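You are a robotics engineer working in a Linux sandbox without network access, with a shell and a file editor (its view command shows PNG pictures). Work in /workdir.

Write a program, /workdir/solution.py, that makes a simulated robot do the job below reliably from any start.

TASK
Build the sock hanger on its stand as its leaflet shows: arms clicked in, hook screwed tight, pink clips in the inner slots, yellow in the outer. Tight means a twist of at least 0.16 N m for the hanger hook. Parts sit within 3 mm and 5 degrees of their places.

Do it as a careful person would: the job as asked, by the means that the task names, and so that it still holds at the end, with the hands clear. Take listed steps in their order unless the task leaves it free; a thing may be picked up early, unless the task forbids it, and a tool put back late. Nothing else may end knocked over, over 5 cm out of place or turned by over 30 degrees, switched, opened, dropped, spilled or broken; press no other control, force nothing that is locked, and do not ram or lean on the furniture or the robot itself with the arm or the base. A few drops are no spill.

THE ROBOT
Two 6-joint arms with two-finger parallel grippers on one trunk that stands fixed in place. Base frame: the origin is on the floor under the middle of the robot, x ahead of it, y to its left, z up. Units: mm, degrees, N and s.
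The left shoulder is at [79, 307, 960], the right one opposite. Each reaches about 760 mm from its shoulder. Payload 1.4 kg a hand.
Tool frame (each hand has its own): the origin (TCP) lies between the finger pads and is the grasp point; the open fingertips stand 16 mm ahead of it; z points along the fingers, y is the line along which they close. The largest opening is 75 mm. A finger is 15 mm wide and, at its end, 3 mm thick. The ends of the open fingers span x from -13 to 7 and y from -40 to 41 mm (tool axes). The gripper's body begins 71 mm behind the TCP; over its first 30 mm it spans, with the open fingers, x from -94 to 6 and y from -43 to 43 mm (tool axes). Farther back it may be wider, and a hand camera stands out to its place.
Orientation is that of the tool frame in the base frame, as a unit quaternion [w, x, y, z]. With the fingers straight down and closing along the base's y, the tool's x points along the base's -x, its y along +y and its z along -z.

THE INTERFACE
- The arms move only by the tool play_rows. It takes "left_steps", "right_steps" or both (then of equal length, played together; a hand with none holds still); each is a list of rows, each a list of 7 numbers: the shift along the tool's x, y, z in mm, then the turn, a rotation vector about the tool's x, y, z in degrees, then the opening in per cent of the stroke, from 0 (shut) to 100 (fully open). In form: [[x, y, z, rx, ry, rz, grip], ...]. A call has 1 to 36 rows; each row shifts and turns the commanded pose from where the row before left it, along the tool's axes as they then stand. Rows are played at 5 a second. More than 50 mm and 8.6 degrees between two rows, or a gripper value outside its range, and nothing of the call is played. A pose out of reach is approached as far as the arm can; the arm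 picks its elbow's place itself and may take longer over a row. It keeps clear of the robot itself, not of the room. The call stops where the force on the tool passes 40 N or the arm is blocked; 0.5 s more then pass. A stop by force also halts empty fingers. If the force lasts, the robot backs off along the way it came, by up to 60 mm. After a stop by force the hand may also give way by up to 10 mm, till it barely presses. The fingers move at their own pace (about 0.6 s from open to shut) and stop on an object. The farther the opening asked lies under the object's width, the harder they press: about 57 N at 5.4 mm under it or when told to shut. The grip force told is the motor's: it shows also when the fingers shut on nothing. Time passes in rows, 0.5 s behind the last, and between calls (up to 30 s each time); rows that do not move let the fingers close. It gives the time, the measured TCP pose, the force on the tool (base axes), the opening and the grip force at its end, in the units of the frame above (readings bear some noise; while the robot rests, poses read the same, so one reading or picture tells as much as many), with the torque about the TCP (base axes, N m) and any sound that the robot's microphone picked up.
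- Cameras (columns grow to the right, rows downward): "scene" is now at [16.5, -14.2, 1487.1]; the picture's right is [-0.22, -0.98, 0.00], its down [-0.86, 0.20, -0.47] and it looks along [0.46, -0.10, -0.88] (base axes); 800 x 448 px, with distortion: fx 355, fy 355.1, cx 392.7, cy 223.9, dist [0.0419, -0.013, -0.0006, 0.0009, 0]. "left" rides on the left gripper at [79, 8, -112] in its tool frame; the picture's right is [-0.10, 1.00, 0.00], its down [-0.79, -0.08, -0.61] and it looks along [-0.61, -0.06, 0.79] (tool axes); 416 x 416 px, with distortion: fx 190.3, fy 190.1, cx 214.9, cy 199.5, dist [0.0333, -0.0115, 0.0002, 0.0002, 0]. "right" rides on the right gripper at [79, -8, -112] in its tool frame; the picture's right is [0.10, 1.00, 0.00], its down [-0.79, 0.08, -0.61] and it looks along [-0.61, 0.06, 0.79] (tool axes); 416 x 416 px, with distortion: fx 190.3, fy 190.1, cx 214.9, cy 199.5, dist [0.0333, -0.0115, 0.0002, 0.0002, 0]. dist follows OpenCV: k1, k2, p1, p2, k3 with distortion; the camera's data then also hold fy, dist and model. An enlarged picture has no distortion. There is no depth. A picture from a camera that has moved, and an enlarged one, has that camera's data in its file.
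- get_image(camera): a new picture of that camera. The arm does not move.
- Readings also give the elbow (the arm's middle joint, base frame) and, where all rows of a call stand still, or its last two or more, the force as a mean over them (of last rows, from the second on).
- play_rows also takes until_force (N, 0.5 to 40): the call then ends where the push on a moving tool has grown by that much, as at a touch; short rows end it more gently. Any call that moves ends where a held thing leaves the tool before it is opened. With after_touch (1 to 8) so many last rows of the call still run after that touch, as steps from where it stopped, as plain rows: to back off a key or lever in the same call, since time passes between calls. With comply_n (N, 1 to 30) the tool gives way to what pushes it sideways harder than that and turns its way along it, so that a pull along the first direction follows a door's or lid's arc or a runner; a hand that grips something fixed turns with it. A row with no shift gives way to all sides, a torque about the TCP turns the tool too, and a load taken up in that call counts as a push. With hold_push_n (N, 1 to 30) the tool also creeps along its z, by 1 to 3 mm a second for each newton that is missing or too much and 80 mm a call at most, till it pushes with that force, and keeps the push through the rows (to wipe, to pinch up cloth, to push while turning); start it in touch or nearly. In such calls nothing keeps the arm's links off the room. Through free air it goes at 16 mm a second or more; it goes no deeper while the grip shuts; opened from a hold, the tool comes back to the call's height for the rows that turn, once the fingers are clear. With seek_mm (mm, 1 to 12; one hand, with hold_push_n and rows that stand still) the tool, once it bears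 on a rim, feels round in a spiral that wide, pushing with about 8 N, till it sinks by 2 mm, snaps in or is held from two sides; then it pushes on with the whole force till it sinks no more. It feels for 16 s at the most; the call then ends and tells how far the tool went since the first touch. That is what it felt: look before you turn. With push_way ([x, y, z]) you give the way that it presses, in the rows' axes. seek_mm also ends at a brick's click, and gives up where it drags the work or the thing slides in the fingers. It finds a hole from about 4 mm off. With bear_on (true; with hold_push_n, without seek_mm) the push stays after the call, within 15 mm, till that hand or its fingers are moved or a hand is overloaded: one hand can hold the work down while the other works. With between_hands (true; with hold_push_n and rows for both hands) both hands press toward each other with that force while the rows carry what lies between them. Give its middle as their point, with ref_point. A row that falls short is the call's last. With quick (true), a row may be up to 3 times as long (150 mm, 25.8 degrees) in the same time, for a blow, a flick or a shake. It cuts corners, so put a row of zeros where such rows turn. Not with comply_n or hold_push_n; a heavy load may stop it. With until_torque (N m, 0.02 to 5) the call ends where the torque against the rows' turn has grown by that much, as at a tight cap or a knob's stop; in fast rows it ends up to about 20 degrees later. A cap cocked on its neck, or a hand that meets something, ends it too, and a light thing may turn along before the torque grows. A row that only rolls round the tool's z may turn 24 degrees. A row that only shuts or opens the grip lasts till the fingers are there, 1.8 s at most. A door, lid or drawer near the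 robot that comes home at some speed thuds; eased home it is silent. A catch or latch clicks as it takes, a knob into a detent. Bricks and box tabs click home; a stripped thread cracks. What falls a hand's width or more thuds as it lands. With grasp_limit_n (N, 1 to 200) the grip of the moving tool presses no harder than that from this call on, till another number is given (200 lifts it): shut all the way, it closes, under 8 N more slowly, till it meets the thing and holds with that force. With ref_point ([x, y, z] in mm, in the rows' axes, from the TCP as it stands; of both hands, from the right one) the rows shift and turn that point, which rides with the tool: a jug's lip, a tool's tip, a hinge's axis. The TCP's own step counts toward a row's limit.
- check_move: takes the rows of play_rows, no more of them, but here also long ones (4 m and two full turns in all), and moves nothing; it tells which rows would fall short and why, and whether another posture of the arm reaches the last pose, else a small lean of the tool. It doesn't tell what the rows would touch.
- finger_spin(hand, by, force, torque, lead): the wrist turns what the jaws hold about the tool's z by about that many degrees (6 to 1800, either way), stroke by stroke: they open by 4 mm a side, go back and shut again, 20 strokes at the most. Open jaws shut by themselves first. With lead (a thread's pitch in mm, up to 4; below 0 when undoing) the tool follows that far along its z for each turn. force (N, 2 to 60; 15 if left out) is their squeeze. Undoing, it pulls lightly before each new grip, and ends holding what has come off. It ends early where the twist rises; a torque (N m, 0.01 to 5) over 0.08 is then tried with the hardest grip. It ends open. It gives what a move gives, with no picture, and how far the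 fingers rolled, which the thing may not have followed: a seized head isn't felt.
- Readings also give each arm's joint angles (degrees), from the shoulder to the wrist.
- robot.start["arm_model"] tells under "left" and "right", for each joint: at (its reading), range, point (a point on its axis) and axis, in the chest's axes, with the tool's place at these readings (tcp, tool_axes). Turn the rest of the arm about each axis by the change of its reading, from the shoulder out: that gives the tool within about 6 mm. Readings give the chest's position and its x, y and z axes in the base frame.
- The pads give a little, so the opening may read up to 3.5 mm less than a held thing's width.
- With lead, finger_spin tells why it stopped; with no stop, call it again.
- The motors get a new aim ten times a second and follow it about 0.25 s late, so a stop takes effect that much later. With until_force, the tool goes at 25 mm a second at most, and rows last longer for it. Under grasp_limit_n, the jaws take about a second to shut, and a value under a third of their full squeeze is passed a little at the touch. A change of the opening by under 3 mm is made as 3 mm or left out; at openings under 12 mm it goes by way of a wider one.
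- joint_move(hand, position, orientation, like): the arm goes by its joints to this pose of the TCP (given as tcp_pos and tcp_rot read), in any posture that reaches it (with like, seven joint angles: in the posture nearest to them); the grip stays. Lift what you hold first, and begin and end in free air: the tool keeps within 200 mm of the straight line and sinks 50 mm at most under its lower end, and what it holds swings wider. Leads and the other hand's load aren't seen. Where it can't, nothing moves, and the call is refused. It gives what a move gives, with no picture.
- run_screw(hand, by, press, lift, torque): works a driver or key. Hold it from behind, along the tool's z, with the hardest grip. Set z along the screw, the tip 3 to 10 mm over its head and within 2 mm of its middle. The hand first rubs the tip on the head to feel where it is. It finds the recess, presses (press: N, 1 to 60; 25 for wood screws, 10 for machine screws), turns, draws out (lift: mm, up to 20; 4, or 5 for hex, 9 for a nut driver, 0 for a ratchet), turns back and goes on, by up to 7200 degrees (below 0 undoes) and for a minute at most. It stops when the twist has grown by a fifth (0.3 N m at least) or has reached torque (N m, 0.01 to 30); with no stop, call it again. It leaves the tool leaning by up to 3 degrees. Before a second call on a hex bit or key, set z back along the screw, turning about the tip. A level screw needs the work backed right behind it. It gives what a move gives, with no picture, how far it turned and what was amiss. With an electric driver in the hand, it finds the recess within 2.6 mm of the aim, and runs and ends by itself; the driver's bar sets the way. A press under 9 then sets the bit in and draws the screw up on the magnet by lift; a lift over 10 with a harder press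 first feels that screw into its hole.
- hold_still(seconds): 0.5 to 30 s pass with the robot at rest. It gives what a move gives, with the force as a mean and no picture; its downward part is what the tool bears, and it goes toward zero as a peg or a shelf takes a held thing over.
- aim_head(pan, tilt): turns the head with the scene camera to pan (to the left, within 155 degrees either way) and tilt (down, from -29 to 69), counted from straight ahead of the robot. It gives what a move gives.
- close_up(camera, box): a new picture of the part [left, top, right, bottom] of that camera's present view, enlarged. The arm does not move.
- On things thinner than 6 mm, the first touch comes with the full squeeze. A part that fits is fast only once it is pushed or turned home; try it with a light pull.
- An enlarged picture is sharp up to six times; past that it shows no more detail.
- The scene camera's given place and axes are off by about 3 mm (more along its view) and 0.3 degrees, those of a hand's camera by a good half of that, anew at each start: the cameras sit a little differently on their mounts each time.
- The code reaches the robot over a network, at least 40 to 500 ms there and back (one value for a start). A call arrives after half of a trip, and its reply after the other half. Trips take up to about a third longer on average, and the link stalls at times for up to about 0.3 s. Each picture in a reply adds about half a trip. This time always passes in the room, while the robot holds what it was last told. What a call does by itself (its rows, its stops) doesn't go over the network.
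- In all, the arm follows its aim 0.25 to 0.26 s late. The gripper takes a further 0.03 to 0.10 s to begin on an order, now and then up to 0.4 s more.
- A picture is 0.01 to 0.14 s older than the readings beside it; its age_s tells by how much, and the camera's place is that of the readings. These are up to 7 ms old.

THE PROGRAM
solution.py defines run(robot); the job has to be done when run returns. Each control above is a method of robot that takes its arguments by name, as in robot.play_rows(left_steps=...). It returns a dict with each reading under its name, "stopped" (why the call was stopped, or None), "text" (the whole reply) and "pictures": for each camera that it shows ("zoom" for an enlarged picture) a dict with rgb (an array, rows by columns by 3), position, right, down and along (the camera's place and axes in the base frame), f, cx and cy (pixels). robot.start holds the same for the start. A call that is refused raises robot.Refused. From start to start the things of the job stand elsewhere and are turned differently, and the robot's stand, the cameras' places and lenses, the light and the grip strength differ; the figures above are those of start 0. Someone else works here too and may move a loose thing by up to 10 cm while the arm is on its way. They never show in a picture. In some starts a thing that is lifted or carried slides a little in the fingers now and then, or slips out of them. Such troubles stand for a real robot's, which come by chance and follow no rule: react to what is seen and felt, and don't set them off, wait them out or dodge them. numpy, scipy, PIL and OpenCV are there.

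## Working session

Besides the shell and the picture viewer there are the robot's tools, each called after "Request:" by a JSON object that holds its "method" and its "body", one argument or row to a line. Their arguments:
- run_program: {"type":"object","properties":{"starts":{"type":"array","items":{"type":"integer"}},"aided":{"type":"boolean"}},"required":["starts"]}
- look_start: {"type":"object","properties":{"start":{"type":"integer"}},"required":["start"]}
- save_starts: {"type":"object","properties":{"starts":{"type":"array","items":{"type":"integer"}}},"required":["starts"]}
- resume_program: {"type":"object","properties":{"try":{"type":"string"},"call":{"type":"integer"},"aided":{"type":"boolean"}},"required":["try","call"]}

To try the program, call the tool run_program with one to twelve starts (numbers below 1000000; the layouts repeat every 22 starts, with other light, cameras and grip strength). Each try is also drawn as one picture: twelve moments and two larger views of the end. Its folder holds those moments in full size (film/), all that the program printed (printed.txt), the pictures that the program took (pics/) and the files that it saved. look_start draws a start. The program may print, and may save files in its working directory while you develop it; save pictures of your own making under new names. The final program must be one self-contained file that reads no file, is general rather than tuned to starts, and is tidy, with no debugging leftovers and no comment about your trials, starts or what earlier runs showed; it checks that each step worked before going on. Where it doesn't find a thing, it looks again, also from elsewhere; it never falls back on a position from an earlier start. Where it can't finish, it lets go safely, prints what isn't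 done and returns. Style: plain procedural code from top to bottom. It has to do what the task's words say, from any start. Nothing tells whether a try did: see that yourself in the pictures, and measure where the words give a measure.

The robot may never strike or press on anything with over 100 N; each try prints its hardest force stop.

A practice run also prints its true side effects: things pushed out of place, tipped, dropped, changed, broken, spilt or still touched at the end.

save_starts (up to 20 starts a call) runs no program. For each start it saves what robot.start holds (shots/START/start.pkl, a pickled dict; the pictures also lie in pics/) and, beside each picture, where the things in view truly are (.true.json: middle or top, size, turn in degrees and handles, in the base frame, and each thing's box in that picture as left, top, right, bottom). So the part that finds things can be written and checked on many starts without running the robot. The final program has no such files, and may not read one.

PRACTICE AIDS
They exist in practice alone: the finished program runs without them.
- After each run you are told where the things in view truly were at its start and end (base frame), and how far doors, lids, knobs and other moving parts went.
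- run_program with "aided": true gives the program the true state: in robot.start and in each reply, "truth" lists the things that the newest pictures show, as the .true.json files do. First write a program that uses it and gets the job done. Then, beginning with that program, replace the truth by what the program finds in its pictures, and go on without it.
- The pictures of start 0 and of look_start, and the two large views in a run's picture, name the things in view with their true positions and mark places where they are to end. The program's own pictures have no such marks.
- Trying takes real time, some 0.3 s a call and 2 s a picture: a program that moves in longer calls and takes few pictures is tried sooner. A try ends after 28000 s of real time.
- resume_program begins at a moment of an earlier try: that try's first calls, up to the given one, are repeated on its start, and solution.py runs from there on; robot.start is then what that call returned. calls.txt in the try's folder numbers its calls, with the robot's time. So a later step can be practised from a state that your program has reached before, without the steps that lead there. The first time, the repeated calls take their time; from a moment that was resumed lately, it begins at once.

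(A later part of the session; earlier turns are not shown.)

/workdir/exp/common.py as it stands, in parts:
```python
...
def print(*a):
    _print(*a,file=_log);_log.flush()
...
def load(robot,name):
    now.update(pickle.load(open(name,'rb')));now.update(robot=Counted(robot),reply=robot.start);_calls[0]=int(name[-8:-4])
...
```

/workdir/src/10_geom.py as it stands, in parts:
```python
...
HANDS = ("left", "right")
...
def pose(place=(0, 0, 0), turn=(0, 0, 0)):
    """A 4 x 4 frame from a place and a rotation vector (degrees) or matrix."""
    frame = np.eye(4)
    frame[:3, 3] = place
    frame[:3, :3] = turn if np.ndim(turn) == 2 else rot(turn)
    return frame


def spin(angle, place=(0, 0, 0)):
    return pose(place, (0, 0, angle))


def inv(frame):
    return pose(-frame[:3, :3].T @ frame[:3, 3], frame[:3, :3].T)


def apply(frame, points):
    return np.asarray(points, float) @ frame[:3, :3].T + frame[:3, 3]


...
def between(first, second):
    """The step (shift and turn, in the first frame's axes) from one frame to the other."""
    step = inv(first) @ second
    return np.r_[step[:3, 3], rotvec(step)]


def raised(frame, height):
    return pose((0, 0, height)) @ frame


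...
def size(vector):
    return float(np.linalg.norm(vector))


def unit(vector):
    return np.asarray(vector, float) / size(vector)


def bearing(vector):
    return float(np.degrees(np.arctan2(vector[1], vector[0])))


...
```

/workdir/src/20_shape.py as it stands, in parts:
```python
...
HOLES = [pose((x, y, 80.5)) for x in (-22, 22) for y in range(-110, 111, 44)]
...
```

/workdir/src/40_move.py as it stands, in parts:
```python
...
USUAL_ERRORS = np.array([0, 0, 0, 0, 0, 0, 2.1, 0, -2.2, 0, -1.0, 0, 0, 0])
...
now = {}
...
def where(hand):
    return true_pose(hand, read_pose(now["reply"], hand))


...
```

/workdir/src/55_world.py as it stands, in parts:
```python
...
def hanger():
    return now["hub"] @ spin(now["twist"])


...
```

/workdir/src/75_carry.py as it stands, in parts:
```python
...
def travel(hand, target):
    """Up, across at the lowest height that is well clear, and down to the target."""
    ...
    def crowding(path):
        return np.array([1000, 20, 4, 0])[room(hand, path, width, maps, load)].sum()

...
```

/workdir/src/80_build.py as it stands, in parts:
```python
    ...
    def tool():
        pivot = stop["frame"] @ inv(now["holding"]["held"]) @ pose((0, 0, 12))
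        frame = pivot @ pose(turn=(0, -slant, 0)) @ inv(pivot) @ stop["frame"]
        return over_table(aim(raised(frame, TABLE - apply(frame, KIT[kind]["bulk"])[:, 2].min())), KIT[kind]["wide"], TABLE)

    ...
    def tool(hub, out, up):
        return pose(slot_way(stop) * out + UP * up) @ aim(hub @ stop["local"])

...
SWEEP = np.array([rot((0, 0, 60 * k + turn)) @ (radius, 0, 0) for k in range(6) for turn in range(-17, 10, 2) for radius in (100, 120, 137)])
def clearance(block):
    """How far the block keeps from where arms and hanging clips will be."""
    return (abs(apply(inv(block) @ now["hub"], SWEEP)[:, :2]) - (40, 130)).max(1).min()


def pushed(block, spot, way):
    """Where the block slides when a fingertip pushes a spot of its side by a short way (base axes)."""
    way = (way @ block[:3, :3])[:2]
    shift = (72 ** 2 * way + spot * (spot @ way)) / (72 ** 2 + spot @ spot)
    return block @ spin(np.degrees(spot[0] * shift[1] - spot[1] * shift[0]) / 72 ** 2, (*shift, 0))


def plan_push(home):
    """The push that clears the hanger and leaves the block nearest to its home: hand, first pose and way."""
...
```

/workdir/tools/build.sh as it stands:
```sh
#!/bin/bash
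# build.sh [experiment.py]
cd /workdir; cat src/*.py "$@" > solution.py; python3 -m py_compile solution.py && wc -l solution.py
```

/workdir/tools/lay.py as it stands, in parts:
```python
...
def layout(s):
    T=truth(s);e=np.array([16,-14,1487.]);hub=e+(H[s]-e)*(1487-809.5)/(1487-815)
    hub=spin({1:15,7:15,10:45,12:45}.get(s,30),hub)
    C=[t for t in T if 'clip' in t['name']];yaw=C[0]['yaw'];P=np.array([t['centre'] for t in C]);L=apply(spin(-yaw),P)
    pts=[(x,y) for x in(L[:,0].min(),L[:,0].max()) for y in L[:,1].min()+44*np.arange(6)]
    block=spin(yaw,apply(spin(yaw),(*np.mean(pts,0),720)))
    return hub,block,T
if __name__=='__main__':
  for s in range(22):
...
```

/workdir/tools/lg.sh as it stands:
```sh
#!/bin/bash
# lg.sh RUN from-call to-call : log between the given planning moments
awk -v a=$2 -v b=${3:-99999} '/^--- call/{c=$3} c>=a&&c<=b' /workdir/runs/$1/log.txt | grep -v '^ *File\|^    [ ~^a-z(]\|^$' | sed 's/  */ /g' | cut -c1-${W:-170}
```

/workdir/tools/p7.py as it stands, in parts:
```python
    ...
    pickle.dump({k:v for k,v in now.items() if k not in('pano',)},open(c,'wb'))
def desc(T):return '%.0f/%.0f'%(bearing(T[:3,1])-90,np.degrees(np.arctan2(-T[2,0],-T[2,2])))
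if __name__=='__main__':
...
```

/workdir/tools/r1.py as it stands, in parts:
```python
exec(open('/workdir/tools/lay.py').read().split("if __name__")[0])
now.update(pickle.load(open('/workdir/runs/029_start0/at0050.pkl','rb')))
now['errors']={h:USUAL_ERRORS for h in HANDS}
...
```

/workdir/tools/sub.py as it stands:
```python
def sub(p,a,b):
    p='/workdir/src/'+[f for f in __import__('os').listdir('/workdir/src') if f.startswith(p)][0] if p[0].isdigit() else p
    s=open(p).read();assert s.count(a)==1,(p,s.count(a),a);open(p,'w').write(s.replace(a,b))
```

```bash
cd /workdir; python3 - <<'E'
import sys;sys.path.insert(0,'/workdir/tools')
from sub import sub
sub('80','''    travel(hand, tool(hanger(), 29, 7))
''','''    outside = tool(hanger(), 29, 7)
    travel(hand, outside)
''')
sub('80','''hanger() @ spin(60 * stop["name"][1]) @ pose((0, -29, 3)) @ inv(hanger() @ spin(60 * stop["name"][1])) @ where(hand), pace=5)''','outside, pace=5)')
sub('75','''        up, down = up + [across[0]] * int(height > start[2, 3]), [across[-1]] * int(height > target[2, 3]) + down
        climb += crowding(across[[0, -1]]) + 1
        cost = crowding(raised(across, -12)) / 2
''','''        if height > start[2, 3]:
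            up, climb = up + [across[0]], climb + crowding(across[:1])
        if height > target[2, 3]:
            down, climb = [across[-1]] + down, climb + crowding(across[-1:])
        cost = crowding(raised(across, -12)) / 2
''')
sub('75','(climb + cost,','(climb + cost + height / 20,')
E
cat > tools/r2.py <<'E'
exec(open('/workdir/tools/lay.py').read().split("if __name__")[0])
def desc(T):return '%.0f/%.0f'%(bearing(T[:3,1])-90,np.degrees(np.arctan2(-T[2,0],-T[2,2])))
def setup(s):
    now.update(pickle.load(open('/workdir/runs/029_start0/at0050.pkl','rb')));now['errors']={h:USUAL_ERRORS for h in HANDS}
    hub,block,T=layout(s);now.update(hub=hub,twist=0,clutter=np.zeros((0,3)));put(block)
def put(block):
    now.update(block=block,things=[dict(kind=('pink','yellow')[(i+i//6)%2],frame=block@h,site='hole') for i,h in enumerate(HOLES)])
if __name__=='__main__':
  for s in range(22):
    setup(s);home=now['block'];t0=time.time();out=[]
    for _ in range(4):
        c=clearance(now['block'])
        if c>=1:break
        p=plan_push(home)
        if not p:out.append('NONE');break
        hand,first,way=p;b=now['block'];spot=apply(inv(b),apply(first,(0,0,13))+17*unit(way))[:2]
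        for _ in range(round((size(way)-11)/5)):b=pushed(b,spot,5*unit(way))
        put(b);out.append((round(c),hand[0],desc(first),spot.round().tolist(),round(size(way)-11),'->',round(clearance(b)),round(size(between(home,b)[:2])),round(between(home,b)[5])))
    if out:print(s,*out,round(time.time()-t0))
E
python3 tools/r2.py
```

```text
2 (-1, 'l', '-60/50', [-40.0, 60.0], 5, '->', 6, 3, -2) 0
7 (-9, 'l', '-15/50', [-40.0, 50.0], 15, '->', 10, 11, -5) 0
8 (-39, 'r', '30/50', [40.0, 90.0], 25, '->', -32, 12, 9) NONE 4
9 (-14, 'r', '-30/50', [-40.0, 110.0], 25, '->', 7, 10, -9) 0
10 (-40, 'r', '15/40', [40.0, 110.0], 55, '->', -37, 19, 19) NONE 3
12 (-36, 'l', '-105/50', [-40.0, 10.0], 40, '->', 7, 39, -4) 0
15 (-6, 'r', '-30/50', [-40.0, 0.0], 15, '->', 9, 15, 0) 0
17 (-40, 'r', '-15/50', [-40.0, 10.0], 50, '->', 9, 49, -5) 0
18 (-14, 'r', '-45/50', [-40.0, 110.0], 25, '->', 6, 10, -9) 0
20 (-40, 'l', '-30/50', [-40.0, 10.0], 50, '->', 7, 49, -5) 0
```

```bash
cd /workdir; python3 - <<'E'
import sys;sys.path.insert(0,'/workdir/tools')
from sub import sub
sub('80','''    return (abs(apply(inv(block) @ now["hub"], SWEEP)[:, :2]) - (40, 130)).max(1).min()''','''    x, y, _ = apply(inv(block) @ now["hub"], SWEEP).T
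    return np.maximum(x * np.sign(x.mean()) - 40, abs(y) - 130).min()''')
sub('80','key=lambda push: push[0])[:200]:','key=lambda push: push[0]):')
E
python3 tools/r2.py
```

```text
2 (-1, 'l', '-60/50', [-40.0, 60.0], 5, '->', 6, 3, -2) 0
7 (-9, 'l', '-15/50', [-40.0, 50.0], 15, '->', 10, 11, -5) 0
8 (-56, 'l', '-60/50', [-40.0, -80.0], 50, '->', -38, 25, 18) (-38, 'r', '-30/50', [-40.0, -10.0], 50, '->', 8, 74, 23) 6
9 (-14, 'r', '-30/50', [-40.0, 110.0], 25, '->', 7, 10, -9) 0
10 (-73, 'r', '-15/-0', [-40.0, 50.0], 70, '->', -35, 48, -24) (-35, 'r', '-15/-0', [-40.0, 0.0], 65, '->', 9, 112, -24) 5
12 (-36, 'l', '-105/50', [-40.0, 10.0], 40, '->', 7, 39, -4) 0
15 (-6, 'r', '-30/50', [-40.0, 0.0], 15, '->', 9, 15, 0) 0
17 (-41, 'r', '-15/50', [-40.0, 10.0], 50, '->', 9, 49, -5) 0
18 (-14, 'r', '-45/50', [-40.0, 110.0], 25, '->', 6, 10, -9) 0
20 (-45, 'l', '-30/50', [-40.0, 10.0], 50, '->', 7, 49, -5) 0
```

```bash
cd /workdir; tools/build.sh exp/common.py
```

```text
1823 solution.py
```

Request:
{"method": "run_program", "body": {
  "starts": [0,1,2,4,7,10]
}}

```text
start 0: the program ran to its end; ended at 463 s after 366 calls; force stops 1, the hardest at 40 N; side effects: none; picture: runs/033_start0/film.png
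truly, at the start (base frame, mm): hanger arm middle [307.0, 125.0, 738.0], turned -85.0 degrees; pink hanger clip middle [352.0, -205.0, 769.0], turned -112.0 degrees; yellow hanger clip middle [336.0, -246.0, 769.0], turned -112.0 degrees; hanger arm middle [355.0, 129.0, 738.0], turned -85.0 degrees; pink hanger clip middle [377.0, -262.0, 769.0], turned -112.0 degrees; yellow hanger clip middle [393.0, -221.0, 769.0], turned -112.0 degrees; hanger arm middle [402.0, 134.0, 738.0], turned -85.0 degrees; pink hanger clip middle [434.0, -237.0, 769.0], turned -112.0 degrees; yellow hanger clip middle [418.0, -278.0, 769.0], turned -112.0 degrees; hanger arm middle [450.0, 138.0, 738.0], turned -85.0 degrees; pink hanger clip middle [459.0, -294.0, 769.0], turned -112.0 degrees; yellow hanger clip middle [475.0, -253.0, 769.0], turned -112.0 degrees; hanger arm middle [498.0, 143.0, 738.0], turned -85.0 degrees; pink hanger clip middle [516.0, -270.0, 769.0], turned -112.0 degrees; yellow hanger clip middle [500.0, -311.0, 769.0], turned -112.0 degrees; hanger arm middle [546.0, 147.0, 738.0], turned -85.0 degrees
truly, at the end (base frame, mm): hanger arm middle [621.0, -33.0, 810.0], turned 30.0 degrees; pink hanger clip middle [352.0, -205.0, 769.0], turned -112.0 degrees; yellow hanger clip middle [336.0, -246.0, 769.0], turned -112.0 degrees; hanger arm middle [554.0, -146.0, 810.0], turned -89.0 degrees; pink hanger clip middle [377.0, -262.0, 769.0], turned -112.0 degrees; yellow hanger clip middle [393.0, -221.0, 769.0], turned -112.0 degrees; hanger arm middle [490.0, -32.0, 810.0], turned 151.0 degrees; pink hanger clip middle [434.0, -237.0, 769.0], turned -112.0 degrees; yellow hanger clip middle [418.0, -278.0, 769.0], turned -112.0 degrees; hanger arm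 middle [620.0, -109.0, 810.0], turned -30.0 degrees; pink hanger clip middle [459.0, -294.0, 769.0], turned -112.0 degrees; yellow hanger clip middle [475.0, -253.0, 769.0], turned -112.0 degrees; hanger arm middle [489.0, -107.0, 810.0], turned -150.0 degrees; pink hanger clip middle [516.0, -270.0, 769.0], turned -112.0 degrees; yellow hanger clip middle [500.0, -311.0, 769.0], turned -112.0 degrees; hanger arm middle [557.0, 5.0, 810.0], turned 90.0 degrees
['the hook part is not where it was seen', 'no way was found to bring a hook to its place', 'no way was found to bring a hook to its place', 'no way was found to bring a hook to its place', 'no way was found to bring a hook to its place', 'no way was found to bring a hook to its place', "hook part(s) not in place', '6 pink part(s) not in"]
calls 366 real 437 built 6

start 1: the program ran to its end; ended at 1088 s after 825 calls; force stops 0; side effects: none; picture: runs/033_start1/film.png
truly, at the start (base frame, mm): hanger arm middle [321.0, 73.0, 738.0], turned -43.0 degrees; pink hanger clip middle [418.0, -100.0, 769.0], turned -75.0 degrees; yellow hanger clip middle [429.0, -142.0, 769.0], turned -75.0 degrees; hanger arm middle [228.0, 293.0, 726.0], turned 33.0 degrees; pink hanger clip middle [472.0, -131.0, 769.0], turned -75.0 degrees; yellow hanger clip middle [460.0, -88.0, 769.0], turned -75.0 degrees; hanger arm middle [386.0, 144.0, 738.0], turned -43.0 degrees; pink hanger clip middle [503.0, -77.0, 769.0], turned -75.0 degrees; yellow hanger clip middle [514.0, -119.0, 769.0], turned -75.0 degrees; hanger arm middle [418.0, 179.0, 738.0], turned -43.0 degrees; pink hanger clip middle [557.0, -108.0, 769.0], turned -75.0 degrees; yellow hanger clip middle [545.0, -65.0, 769.0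], turned -75.0 degrees; hanger arm middle [451.0, 214.0, 738.0], turned -43.0 degrees; pink hanger clip middle [588.0, -54.0, 769.0], turned -75.0 degrees; yellow hanger clip middle [599.0, -96.0, 769.0], turned -75.0 degrees; hanger arm middle [484.0, 249.0, 738.0], turned -43.0 degrees
truly, at the end (base frame, mm): hanger arm middle [424.0, 125.0, 741.0], turned -168.0 degrees; pink hanger clip middle [568.0, 169.0, 788.0], turned -106.0 degrees; yellow hanger clip middle [429.0, -142.0, 769.0], turned -75.0 degrees; hanger arm middle [599.0, 40.0, 810.0], turned -46.0 degrees; pink hanger clip middle [221.0, 292.0, 728.0], turned -61.0 degrees; yellow hanger clip middle [460.0, -88.0, 769.0], turned -75.0 degrees; hanger arm middle [526.0, 24.0, 810.0], turned -106.0 degrees; pink hanger clip middle [601.0, 42.0, 788.0], turned -50.0 degrees; yellow hanger clip middle [514.0, -119.0, 769.0], turned -75.0 degrees; hanger arm middle [570.0, 168.0, 810.0], turned 74.0 degrees; pink hanger clip middle [557.0, -108.0, 769.0], turned -75.0 degrees; yellow hanger clip middle [545.0, -65.0, 769.0], turned -75.0 degrees; hanger arm middle [474.0, 79.0, 810.0], turned -166.0 degrees; yellow hanger clip middle [599.0, -96.0, 769.0], turned -75.0 degrees; hanger arm middle [621.0, 113.0, 810.0], turned 15.0 degrees; pink hanger clip middle [642.0, -85.0, 769.0], turned -75.0 degrees
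["the hand's camera does not make out an arm's slot", 'no way was found to bring a arm to its place', 'no way was found to bring a arm to its place', 'no way was found to bring a arm to its place', 'no way was found to bring a arm to its place', 'no way was found to bring a arm to its place', 'no way was found to bring a arm to its place', "arm part(s) not in place', '3 pink part(s) not in p"]
calls 825 real 932 built 9

start 2: the program ran to its end; ended at 725 s after 504 calls; force stops 1, the hardest at 40 N; side effects: none; picture: runs/033_start2/film.png
truly, at the start (base frame, mm): hanger arm middle [368.0, -17.0, 738.0], turned -59.0 degrees; pink hanger clip middle [344.0, -191.0, 769.0], turned -97.0 degrees; yellow hanger clip middle [339.0, -235.0, 769.0], turned -97.0 degrees; hanger arm middle [409.0, 8.0, 738.0], turned -59.0 degrees; pink hanger clip middle [383.0, -240.0, 769.0], turned -97.0 degrees; yellow hanger clip middle [388.0, -196.0, 769.0], turned -97.0 degrees; hanger arm middle [450.0, 32.0, 738.0], turned -59.0 degrees; pink hanger clip middle [432.0, -202.0, 769.0], turned -97.0 degrees; yellow hanger clip middle [426.0, -246.0, 769.0], turned -97.0 degrees; hanger arm middle [491.0, 57.0, 738.0], turned -59.0 degrees; pink hanger clip middle [470.0, -251.0, 769.0], turned -97.0 degrees; yellow hanger clip middle [475.0, -207.0, 769.0], turned -97.0 degrees; hanger arm middle [532.0, 82.0, 738.0], turned -59.0 degrees; pink hanger clip middle [519.0, -213.0, 769.0], turned -97.0 degrees; yellow hanger clip middle [514.0, -256.0, 769.0], turned -97.0 degrees; hanger arm middle [574.0, 107.0, 738.0], turned -59.0 degrees
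truly, at the end (base frame, mm): hanger arm middle [606.0, 0.0, 836.0], turned 90.0 degrees; pink hanger clip middle [345.0, -192.0, 769.0], turned -98.0 degrees; yellow hanger clip middle [338.0, -235.0, 769.0], turned -99.0 degrees; hanger arm middle [669.0, -155.0, 730.0], turned -52.0 degrees; pink hanger clip middle [382.0, -242.0, 769.0], turned -99.0 degrees; yellow hanger clip middle [388.0, -198.0, 769.0], turned -99.0 degrees; hanger arm middle [669.0, -113.0, 811.0], turned -31.0 degrees; pink hanger clip middle [432.0, -205.0, 769.0], turned -98.0 degrees; yellow hanger clip middle [425.0, -248.0, 769.0], turned -98.0 degrees; hanger arm middle [539.0, -110.0, 812.0], turned -151.0 degrees; pink hanger clip middle [469.0, -255.0, 769.0], turned -98.0 degrees; yellow hanger clip middle [475.0, -211.0, 769.0], turned -98.0 degrees; hanger arm middle [440.0, 141.0, 726.0], turned 180.0 degrees; pink hanger clip middle [519.0, -217.0, 769.0], turned -98.0 degrees; yellow hanger clip middle [512.0, -261.0, 769.0], turned -98.0 degrees; hanger arm middle [418.0, -104.0, 726.0], turned 21.0 degrees
['an arm does not click in', "the hand's camera does not make out the hub", 'the hanger is not seen on its stand', 'the hanger is not seen on its stand', 'the hanger is not seen on its stand', 'the hanger is not seen on its stand', 'the hanger is not seen on its stand', "arm part(s) not in place', '1 hook part(s) not in p"]
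calls 504 real 527 built 3

start 4: the program ran to its end; ended at 852 s after 481 calls; force stops 0; side effects: none; picture: runs/033_start4/film.png
truly, at the start (base frame, mm): hanger arm middle [309.0, 266.0, 738.0], turned -102.0 degrees; pink hanger clip middle [278.0, -187.0, 769.0], turned -89.0 degrees; yellow hanger clip middle [279.0, -231.0, 769.0], turned -89.0 degrees; hanger arm middle [356.0, 256.0, 738.0], turned -102.0 degrees; pink hanger clip middle [323.0, -230.0, 769.0], turned -89.0 degrees; yellow hanger clip middle [322.0, -186.0, 769.0], turned -89.0 degrees; hanger arm middle [403.0, 246.0, 738.0], turned -102.0 degrees; pink hanger clip middle [366.0, -185.0, 769.0], turned -89.0 degrees; yellow hanger clip middle [367.0, -229.0, 769.0], turned -89.0 degrees; hanger arm middle [450.0, 236.0, 738.0], turned -102.0 degrees; pink hanger clip middle [411.0, -228.0, 769.0], turned -89.0 degrees; yellow hanger clip middle [410.0, -184.0, 769.0], turned -89.0 degrees; hanger arm middle [497.0, 226.0, 738.0], turned -102.0 degrees; pink hanger clip middle [454.0, -183.0, 769.0], turned -89.0 degrees; yellow hanger clip middle [455.0, -227.0, 769.0], turned -89.0 degrees; hanger arm middle [544.0, 216.0, 738.0], turned -102.0 degrees
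truly, at the end (base frame, mm): hanger arm middle [572.0, 15.0, 810.0], turned 29.0 degrees; pink hanger clip middle [278.0, -187.0, 769.0], turned -89.0 degrees; yellow hanger clip middle [279.0, -231.0, 769.0], turned -89.0 degrees; hanger arm middle [503.0, -96.0, 810.0], turned -91.0 degrees; pink hanger clip middle [323.0, -230.0, 769.0], turned -89.0 degrees; yellow hanger clip middle [322.0, -186.0, 769.0], turned -89.0 degrees; hanger arm middle [507.0, 55.0, 810.0], turned 89.0 degrees; pink hanger clip middle [366.0, -185.0, 769.0], turned -89.0 degrees; yellow hanger clip middle [367.0, -229.0, 769.0], turned -89.0 degrees; hanger arm middle [438.0, -56.0, 810.0], turned -151.0 degrees; pink hanger clip middle [411.0, -228.0, 769.0], turned -89.0 degrees; yellow hanger clip middle [410.0, -184.0, 769.0], turned -89.0 degrees; hanger arm middle [569.0, -61.0, 810.0], turned -31.0 degrees; pink hanger clip middle [454.0, -183.0, 769.0], turned -89.0 degrees; yellow hanger clip middle [455.0, -227.0, 769.0], turned -89.0 degrees; hanger arm middle [441.0, 20.0, 810.0], turned 149.0 degrees
['the hand met something at the hook', 'the hand met something at the hook', 'the hand met something at the hook', 'the hand met something at the hook', 'the hand met something at the hook', 'the hand met something at the hook', "pink part(s) not in place', '6 yellow part(s) not i"]
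calls 481 real 585 built 7

start 7: the program ran to its end; ended at 667 s after 479 calls; force stops 0; side effects: ap leaflet was pushed out of place; picture: runs/033_start7/film.png
truly, at the start (base frame, mm): hanger arm middle [244.0, 93.0, 738.0], turned -41.0 degrees; pink hanger clip middle [424.0, -115.0, 769.0], turned -68.0 degrees; yellow hanger clip middle [441.0, -156.0, 769.0], turned -68.0 degrees; hanger arm middle [275.0, 129.0, 738.0], turned -41.0 degrees; pink hanger clip middle [482.0, -139.0, 769.0], turned -68.0 degrees; yellow hanger clip middle [465.0, -99.0, 769.0], turned -68.0 degrees; hanger arm middle [307.0, 165.0, 738.0], turned -41.0 degrees; pink hanger clip middle [506.0, -82.0, 769.0], turned -68.0 degrees; yellow hanger clip middle [522.0, -123.0, 769.0], turned -68.0 degrees; hanger arm middle [338.0, 201.0, 738.0], turned -41.0 degrees; pink hanger clip middle [563.0, -106.0, 769.0], turned -68.0 degrees; yellow hanger clip middle [546.0, -65.0, 769.0], turned -68.0 degrees; hanger arm middle [370.0, 237.0, 738.0], turned -41.0 degrees; pink hanger clip middle [587.0, -48.0, 769.0], turned -68.0 degrees; yellow hanger clip middle [604.0, -89.0, 769.0], turned -68.0 degrees; hanger arm middle [402.0, 273.0, 738.0], turned -41.0 degrees
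truly, at the end (base frame, mm): hanger arm middle [662.0, 175.0, 733.0], turned -119.0 degrees; pink hanger clip middle [426.0, -117.0, 769.0], turned -70.0 degrees; yellow hanger clip middle [441.0, -158.0, 769.0], turned -70.0 degrees; hanger arm middle [516.0, 27.0, 810.0], turned -114.0 degrees; pink hanger clip middle [482.0, -143.0, 769.0], turned -70.0 degrees; yellow hanger clip middle [467.0, -102.0, 769.0], turned -70.0 degrees; hanger arm middle [504.0, 157.0, 810.0], turned 127.0 degrees; pink hanger clip middle [508.0, -87.0, 769.0], turned -70.0 degrees; yellow hanger clip middle [524.0, -128.0, 769.0], turned -70.0 degrees; hanger arm middle [580.0, 164.0, 811.0], turned 66.0 degrees; pink hanger clip middle [565.0, -113.0, 769.0], turned -70.0 degrees; yellow hanger clip middle [550.0, -72.0, 769.0], turned -70.0 degrees; hanger arm middle [623.0, 103.0, 811.0], turned 7.0 degrees; pink hanger clip middle [591.0, -56.0, 769.0], turned -70.0 degrees; yellow hanger clip middle [606.0, -98.0, 769.0], turned -70.0 degrees; hanger arm middle [473.0, 88.0, 810.0], turned -173.0 degrees
['the fingers met something beside the arm part', 'the fingers met something beside the arm part', 'the arm part is not seen in the fingers', 'the fingers met something beside the arm part', 'the left hand met something on its way', 'no further arm was found', 'no further arm was found', 'no further arm was found', 'no further arm was found', 'no further arm was found', "arm part(s) not in place', '1 hook part(s) not in p"]
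calls 479 real 553 built 5

start 10: the program ran to its end; ended at 479 s after 354 calls; force stops 0; side effects: none; picture: runs/033_start10/film.png
truly, at the start (base frame, mm): hanger arm middle [447.0, 164.0, 738.0], turned -125.0 degrees; pink hanger clip middle [421.0, -89.0, 769.0], turned -160.0 degrees; yellow hanger clip middle [380.0, -105.0, 769.0], turned -160.0 degrees; hanger arm middle [486.0, 136.0, 738.0], turned -125.0 degrees; pink hanger clip middle [395.0, -146.0, 769.0], turned -160.0 degrees; yellow hanger clip middle [437.0, -131.0, 769.0], turned -160.0 degrees; hanger arm middle [526.0, 109.0, 738.0], turned -125.0 degrees; pink hanger clip middle [452.0, -172.0, 769.0], turned -160.0 degrees; yellow hanger clip middle [411.0, -187.0, 769.0], turned -160.0 degrees; hanger arm middle [565.0, 82.0, 738.0], turned -125.0 degrees; pink hanger clip middle [426.0, -228.0, 769.0], turned -160.0 degrees; yellow hanger clip middle [467.0, -213.0, 769.0], turned -160.0 degrees; hanger arm middle [605.0, 55.0, 738.0], turned -125.0 degrees; pink hanger clip middle [483.0, -254.0, 769.0], turned -160.0 degrees; yellow hanger clip middle [441.0, -270.0, 769.0], turned -160.0 degrees; hanger arm middle [644.0, 27.0, 738.0], turned -125.0 degrees
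truly, at the end (base frame, mm): hanger arm middle [574.0, -71.0, 810.0], turned 45.0 degrees; pink hanger clip middle [410.0, -96.0, 769.0], turned -175.0 degrees; yellow hanger clip middle [366.0, -99.0, 769.0], turned -175.0 degrees; hanger arm middle [538.0, -197.0, 810.0], turned -75.0 degrees; pink hanger clip middle [370.0, -143.0, 769.0], turned -175.0 degrees; yellow hanger clip middle [414.0, -139.0, 769.0], turned -175.0 degrees; hanger arm middle [448.0, -103.0, 812.0], turned 165.0 degrees; pink hanger clip middle [418.0, -183.0, 769.0], turned -174.0 degrees; yellow hanger clip middle [374.0, -188.0, 769.0], turned -175.0 degrees; hanger arm middle [593.0, -144.0, 810.0], turned -14.0 degrees; pink hanger clip middle [378.0, -231.0, 769.0], turned -174.0 degrees; yellow hanger clip middle [422.0, -227.0, 769.0], turned -174.0 degrees; hanger arm middle [605.0, 55.0, 738.0], turned -125.0 degrees; pink hanger clip middle [426.0, -271.0, 769.0], turned -174.0 degrees; yellow hanger clip middle [383.0, -275.0, 769.0], turned -174.0 degrees; hanger arm middle [644.0, 27.0, 738.0], turned -125.0 degrees
['no way was found to bring a arm to its place', 'no way was found to bring a arm to its place', 'no way was found to bring a arm to its place', 'no way was found to bring a arm to its place', 'no way was found to bring a arm to its place', 'no way was found to bring a arm to its place', "arm part(s) not in place', '1 hook part(s) not in p"]
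calls 354 real 455 built 4
```

```bash
cd /workdir; cat > tools/ov.sh <<'E'
#!/bin/bash
grep -v '^ *File\|^    [ ~^a-z(]\|^$\|^   fit\|^   play\|^down\|^stroke\|^   check\|^   settle\|^survey' /workdir/runs/$1/log.txt | sed 's/  */ /g;s/\. / /g;s/\.\]/]/g' | awk '/^--- call/{printf "#%s ",$3;next}1' | cut -c1-130 | uniq -f1
E
for s in 0 4; do echo == $s; tools/ov.sh 033_start$s; done;  W=260 tools/lg.sh 033_start0 260 | head -24;  W=260 tools/lg.sh 033_start4 330 | grep -v '^ fit\|^ check' | head -12
```

```text
== 0
block 44.7 [0 0 0]
#50 54.8 arm table [301 200 737] left -> table None via 20 19 [11.0, 9.0, 0.0, 0.0, 0.4, 4.2]
#70 88.5 arm table [308 -66 734] right -> pocket ('arm', 0) 30 35 [4.0, 6.0, 0.0, 0.0, 0.4, 4.2]
#105 135.0 arm table [349 204 737] right -> pocket ('arm', 4) -270 45 [0.0, 0.4]
#139 174.9 arm table [396 209 737] right -> pocket ('arm', 2) -30 40 [0.1]
#169 212.9 arm table [540 223 736] left -> table None via -120 6 [11.2, 8.0, 4.2]
#193 253.1 arm table [ 284 -144 732] left -> pocket ('arm', 1) -90 45 [3.2, 8.0, 4.2]
#229 294.7 arm table [492 218 737] left -> table None via -120 19 [8.0, 4.2]
#250 320.4 arm table [358 -13 733] right -> pocket ('arm', 3) 30 25 [1.0, 4.2]
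#280 361.5 arm table [444 214 736] left -> pocket ('arm', 5) -30 45 [4.2]
#309 403.7 hook table [619 106 741] left -> table None via 67 19 [26.1]
SETBACK the hook part is not where it was seen
block 44.7 [0 0 0]
#330 SETBACK no way was found to bring a hook to its place
block 44.7 [0 0 0]
#339 SETBACK no way was found to bring a hook to its place
block 44.7 [0 0 0]
#348 SETBACK no way was found to bring a hook to its place
block 44.7 [0 0 0]
#357 SETBACK no way was found to bring a hook to its place
block 44.7 [0 0 0]
#366 SETBACK no way was found to bring a hook to its place
LEFT ['1 hook part(s) not in place', '6 pink part(s) not in place', '6 yellow part(s) not in place', 'hook not tight']
== 4
block 5.8 [0 0 0]
#50 72.2 arm table [329 347 738] left -> pocket ('arm', 0) 2.0999999999999996 -150 10 [5.9, 0.0, 0.0, 0.1, 1.0, 4.5]
#105 168.8 arm table [376 337 738] right -> pocket ('arm', 4) 2.0999999999999996 -269 50 [0.0, 4.7]
#139 234.2 arm table [565 297 738] left -> pocket ('arm', 2) -29 25 [0.0]
#170 290.5 arm table [518 307 738] left -> pocket ('arm', 5) -28 30 [1.0, 1.3, 5.5]
#205 349.6 arm table [470 317 738] left -> pocket ('arm', 3) 32 45 [1.0, 1.4]
#242 407.7 arm table [423 327 738] left -> pocket ('arm', 1) -88 25 [1.0]
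#279 468.4 hook table [615 215 741] left -> table None via -91 20 [22.4]
#302 512.8 hook table [277 70 741] right -> table None via 90 55 [11.3]
#324 560.3 hook table [302 -76 719] left -> stud ('hook', 0) -28 35 [0.0]
screwing right 30 -45 110
SETBACK the hand met something at the hook
block 5.8 [0 0 0]
screwing right 30 -45 110
SETBACK the hand met something at the hook
block 5.8 [0 0 0]
screwing right 30 -45 110
SETBACK the hand met something at the hook
block 5.8 [0 0 0]
screwing right 30 -45 110
SETBACK the hand met something at the hook
block 5.8 [0 0 0]
screwing right 30 -45 110
SETBACK the hand met something at the hook
block 5.8 [0 0 0]
screwing right 30 -45 110
SETBACK the hand met something at the hook
LEFT ['6 pink part(s) not in place', '6 yellow part(s) not in place', 'hook not tight']
--- call 280 real 302
361.5 arm table [444. 214. 736.] left -> pocket ('arm', 5) -30 45 [4.2]
 fit 52 find l 0.89 412 [-4.16 2.78 1.91 -0.54 0.86 0.24]
 fit 53 find l 0.86 354 [-0.48 -0.14 -1.2 0.15 -0.16 0.12]
 fit 54 in_hand l 0.95 145 [ 2.23 0.16 -0.84 -0.04 -0.04 -0.16]
 fit 55 in_hand l 0.93 146 [-0.48 0.12 0.14 0.15 0.06 -0. ]
 fit 56 see_hub l 0.74 792 [ 1.24 0.92 -0.67 -0.22 -0.11 0.37]
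 fit 57 in_hand l 0.86 145 [ 0.56 -0.05 0.13 0.09 0.12 0.04]
 fit 58 see_hub l 0.78 740 [ 0.84 0.56 0.51 -0.31 -0.17 -0.01]
down l t 395.1 [569.94 -76.94 828.97] [ 0.57 -0.86 0.24 -0.07 -0.2 -0.06] F [-0.6 0.2 2.4] op 10.8 
 play#305 into_pocket 10 l t 397.2 [570.69 -77.65 825.08] F [-10.7 8.4 12. ] op 10.8 
 play#306 into_pocket 26 l t 399.4 [570.96 -76.79 820.13] F [-15.1 10.8 26.7] op 10.8 ['heard: snap']
--- call 309 real 336
403.7 hook table [619. 106. 741.] left -> table None via 67 19 [26.1]
 fit 59 find l 0.84 301 [-3.39 1. -2.64 1.24 0.42 -3.12]
 fit 60 find l 0.09 316 [-2.68 -1.93 4.67 -0.51 -0.73 -0.13]
SETBACK the hook part is not where it was seen
 play#318 release l t 421.4 [610.16 106.59 754.13] F [-4.3 1.5 -3.3] op 63.6 stopped in row 2 (left hand): the force on the tool passed its limit at 40 N (the readings are from after the stop); the commanded pose is now the measured one ['stopped in row 2 (lef
 check ('arm', 0) 0.96 472 [ 0.29 -0.25 -0.06 -0.52 0.23 -0.04]
 check ('arm', 4) 0.93 501 [-0.24 0.17 0.11 0.3 0.06 0.7 ]
 check ('arm', 2) 0.95 485 [-0.41 -0.49 -0.1 -0.15 -0.07 0.3 ]
 check ('arm', 1) 0.99 407 [-0.18 0.11 0.13 -0.56 0.42 -1.11]
 check ('arm', 3) 0.95 510 [-0.38 0.41 -0.16 0.75 -0.32 -0.33]
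 check ('arm', 5) 0.89 485 [ 0.26 0.38 -0.03 0.26 0.15 -0.02]
```

```bash
cd /workdir; ls; wc -l src/*; cat tools/build.sh tools/ov.sh tools/lg.sh tools/resume.sh; ls runs | tail -8
```

```text
__pycache__
exp
pics
runs
shots
solution.py
src
start0
tools
  179 src/10_geom.py
  175 src/20_shape.py
   47 src/25_kit.py
  118 src/30_fit.py
  167 src/40_move.py
   98 src/50_start.py
  112 src/55_world.py
  213 src/60_survey.py
  124 src/70_plan.py
  170 src/75_carry.py
  355 src/80_build.py
 1758 total
#!/bin/bash
# build.sh [experiment.py]
cd /workdir; cat src/*.py "$@" > solution.py; python3 -m py_compile solution.py && wc -l solution.py
#!/bin/bash
grep -v '^ *File\|^    [ ~^a-z(]\|^$\|^   fit\|^   play\|^down\|^stroke\|^   check\|^   settle\|^survey' /workdir/runs/$1/log.txt | sed 's/  */ /g;s/\. / /g;s/\.\]/]/g' | awk '/^--- call/{printf "#%s ",$3;next}1' | cut -c1-130 | uniq -f1
#!/bin/bash
# lg.sh RUN from-call to-call : log between the given planning moments
awk -v a=$2 -v b=${3:-99999} '/^--- call/{c=$3} c>=a&&c<=b' /workdir/runs/$1/log.txt | grep -v '^ *File\|^    [ ~^a-z(]\|^$' | sed 's/  */ /g' | cut -c1-${W:-170}
#!/bin/bash
# resume.sh RUN CALL [exp]
cd /workdir; printf "def main(robot):\n    load(robot,'/workdir/runs/$1/at%04d.pkl');job()\n" $2 > /tmp/resume.py; tools/build.sh exp/common.py /tmp/resume.py $3
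031_start1
032_start3
033_start0
033_start1
033_start10
033_start2
033_start4
033_start7
```

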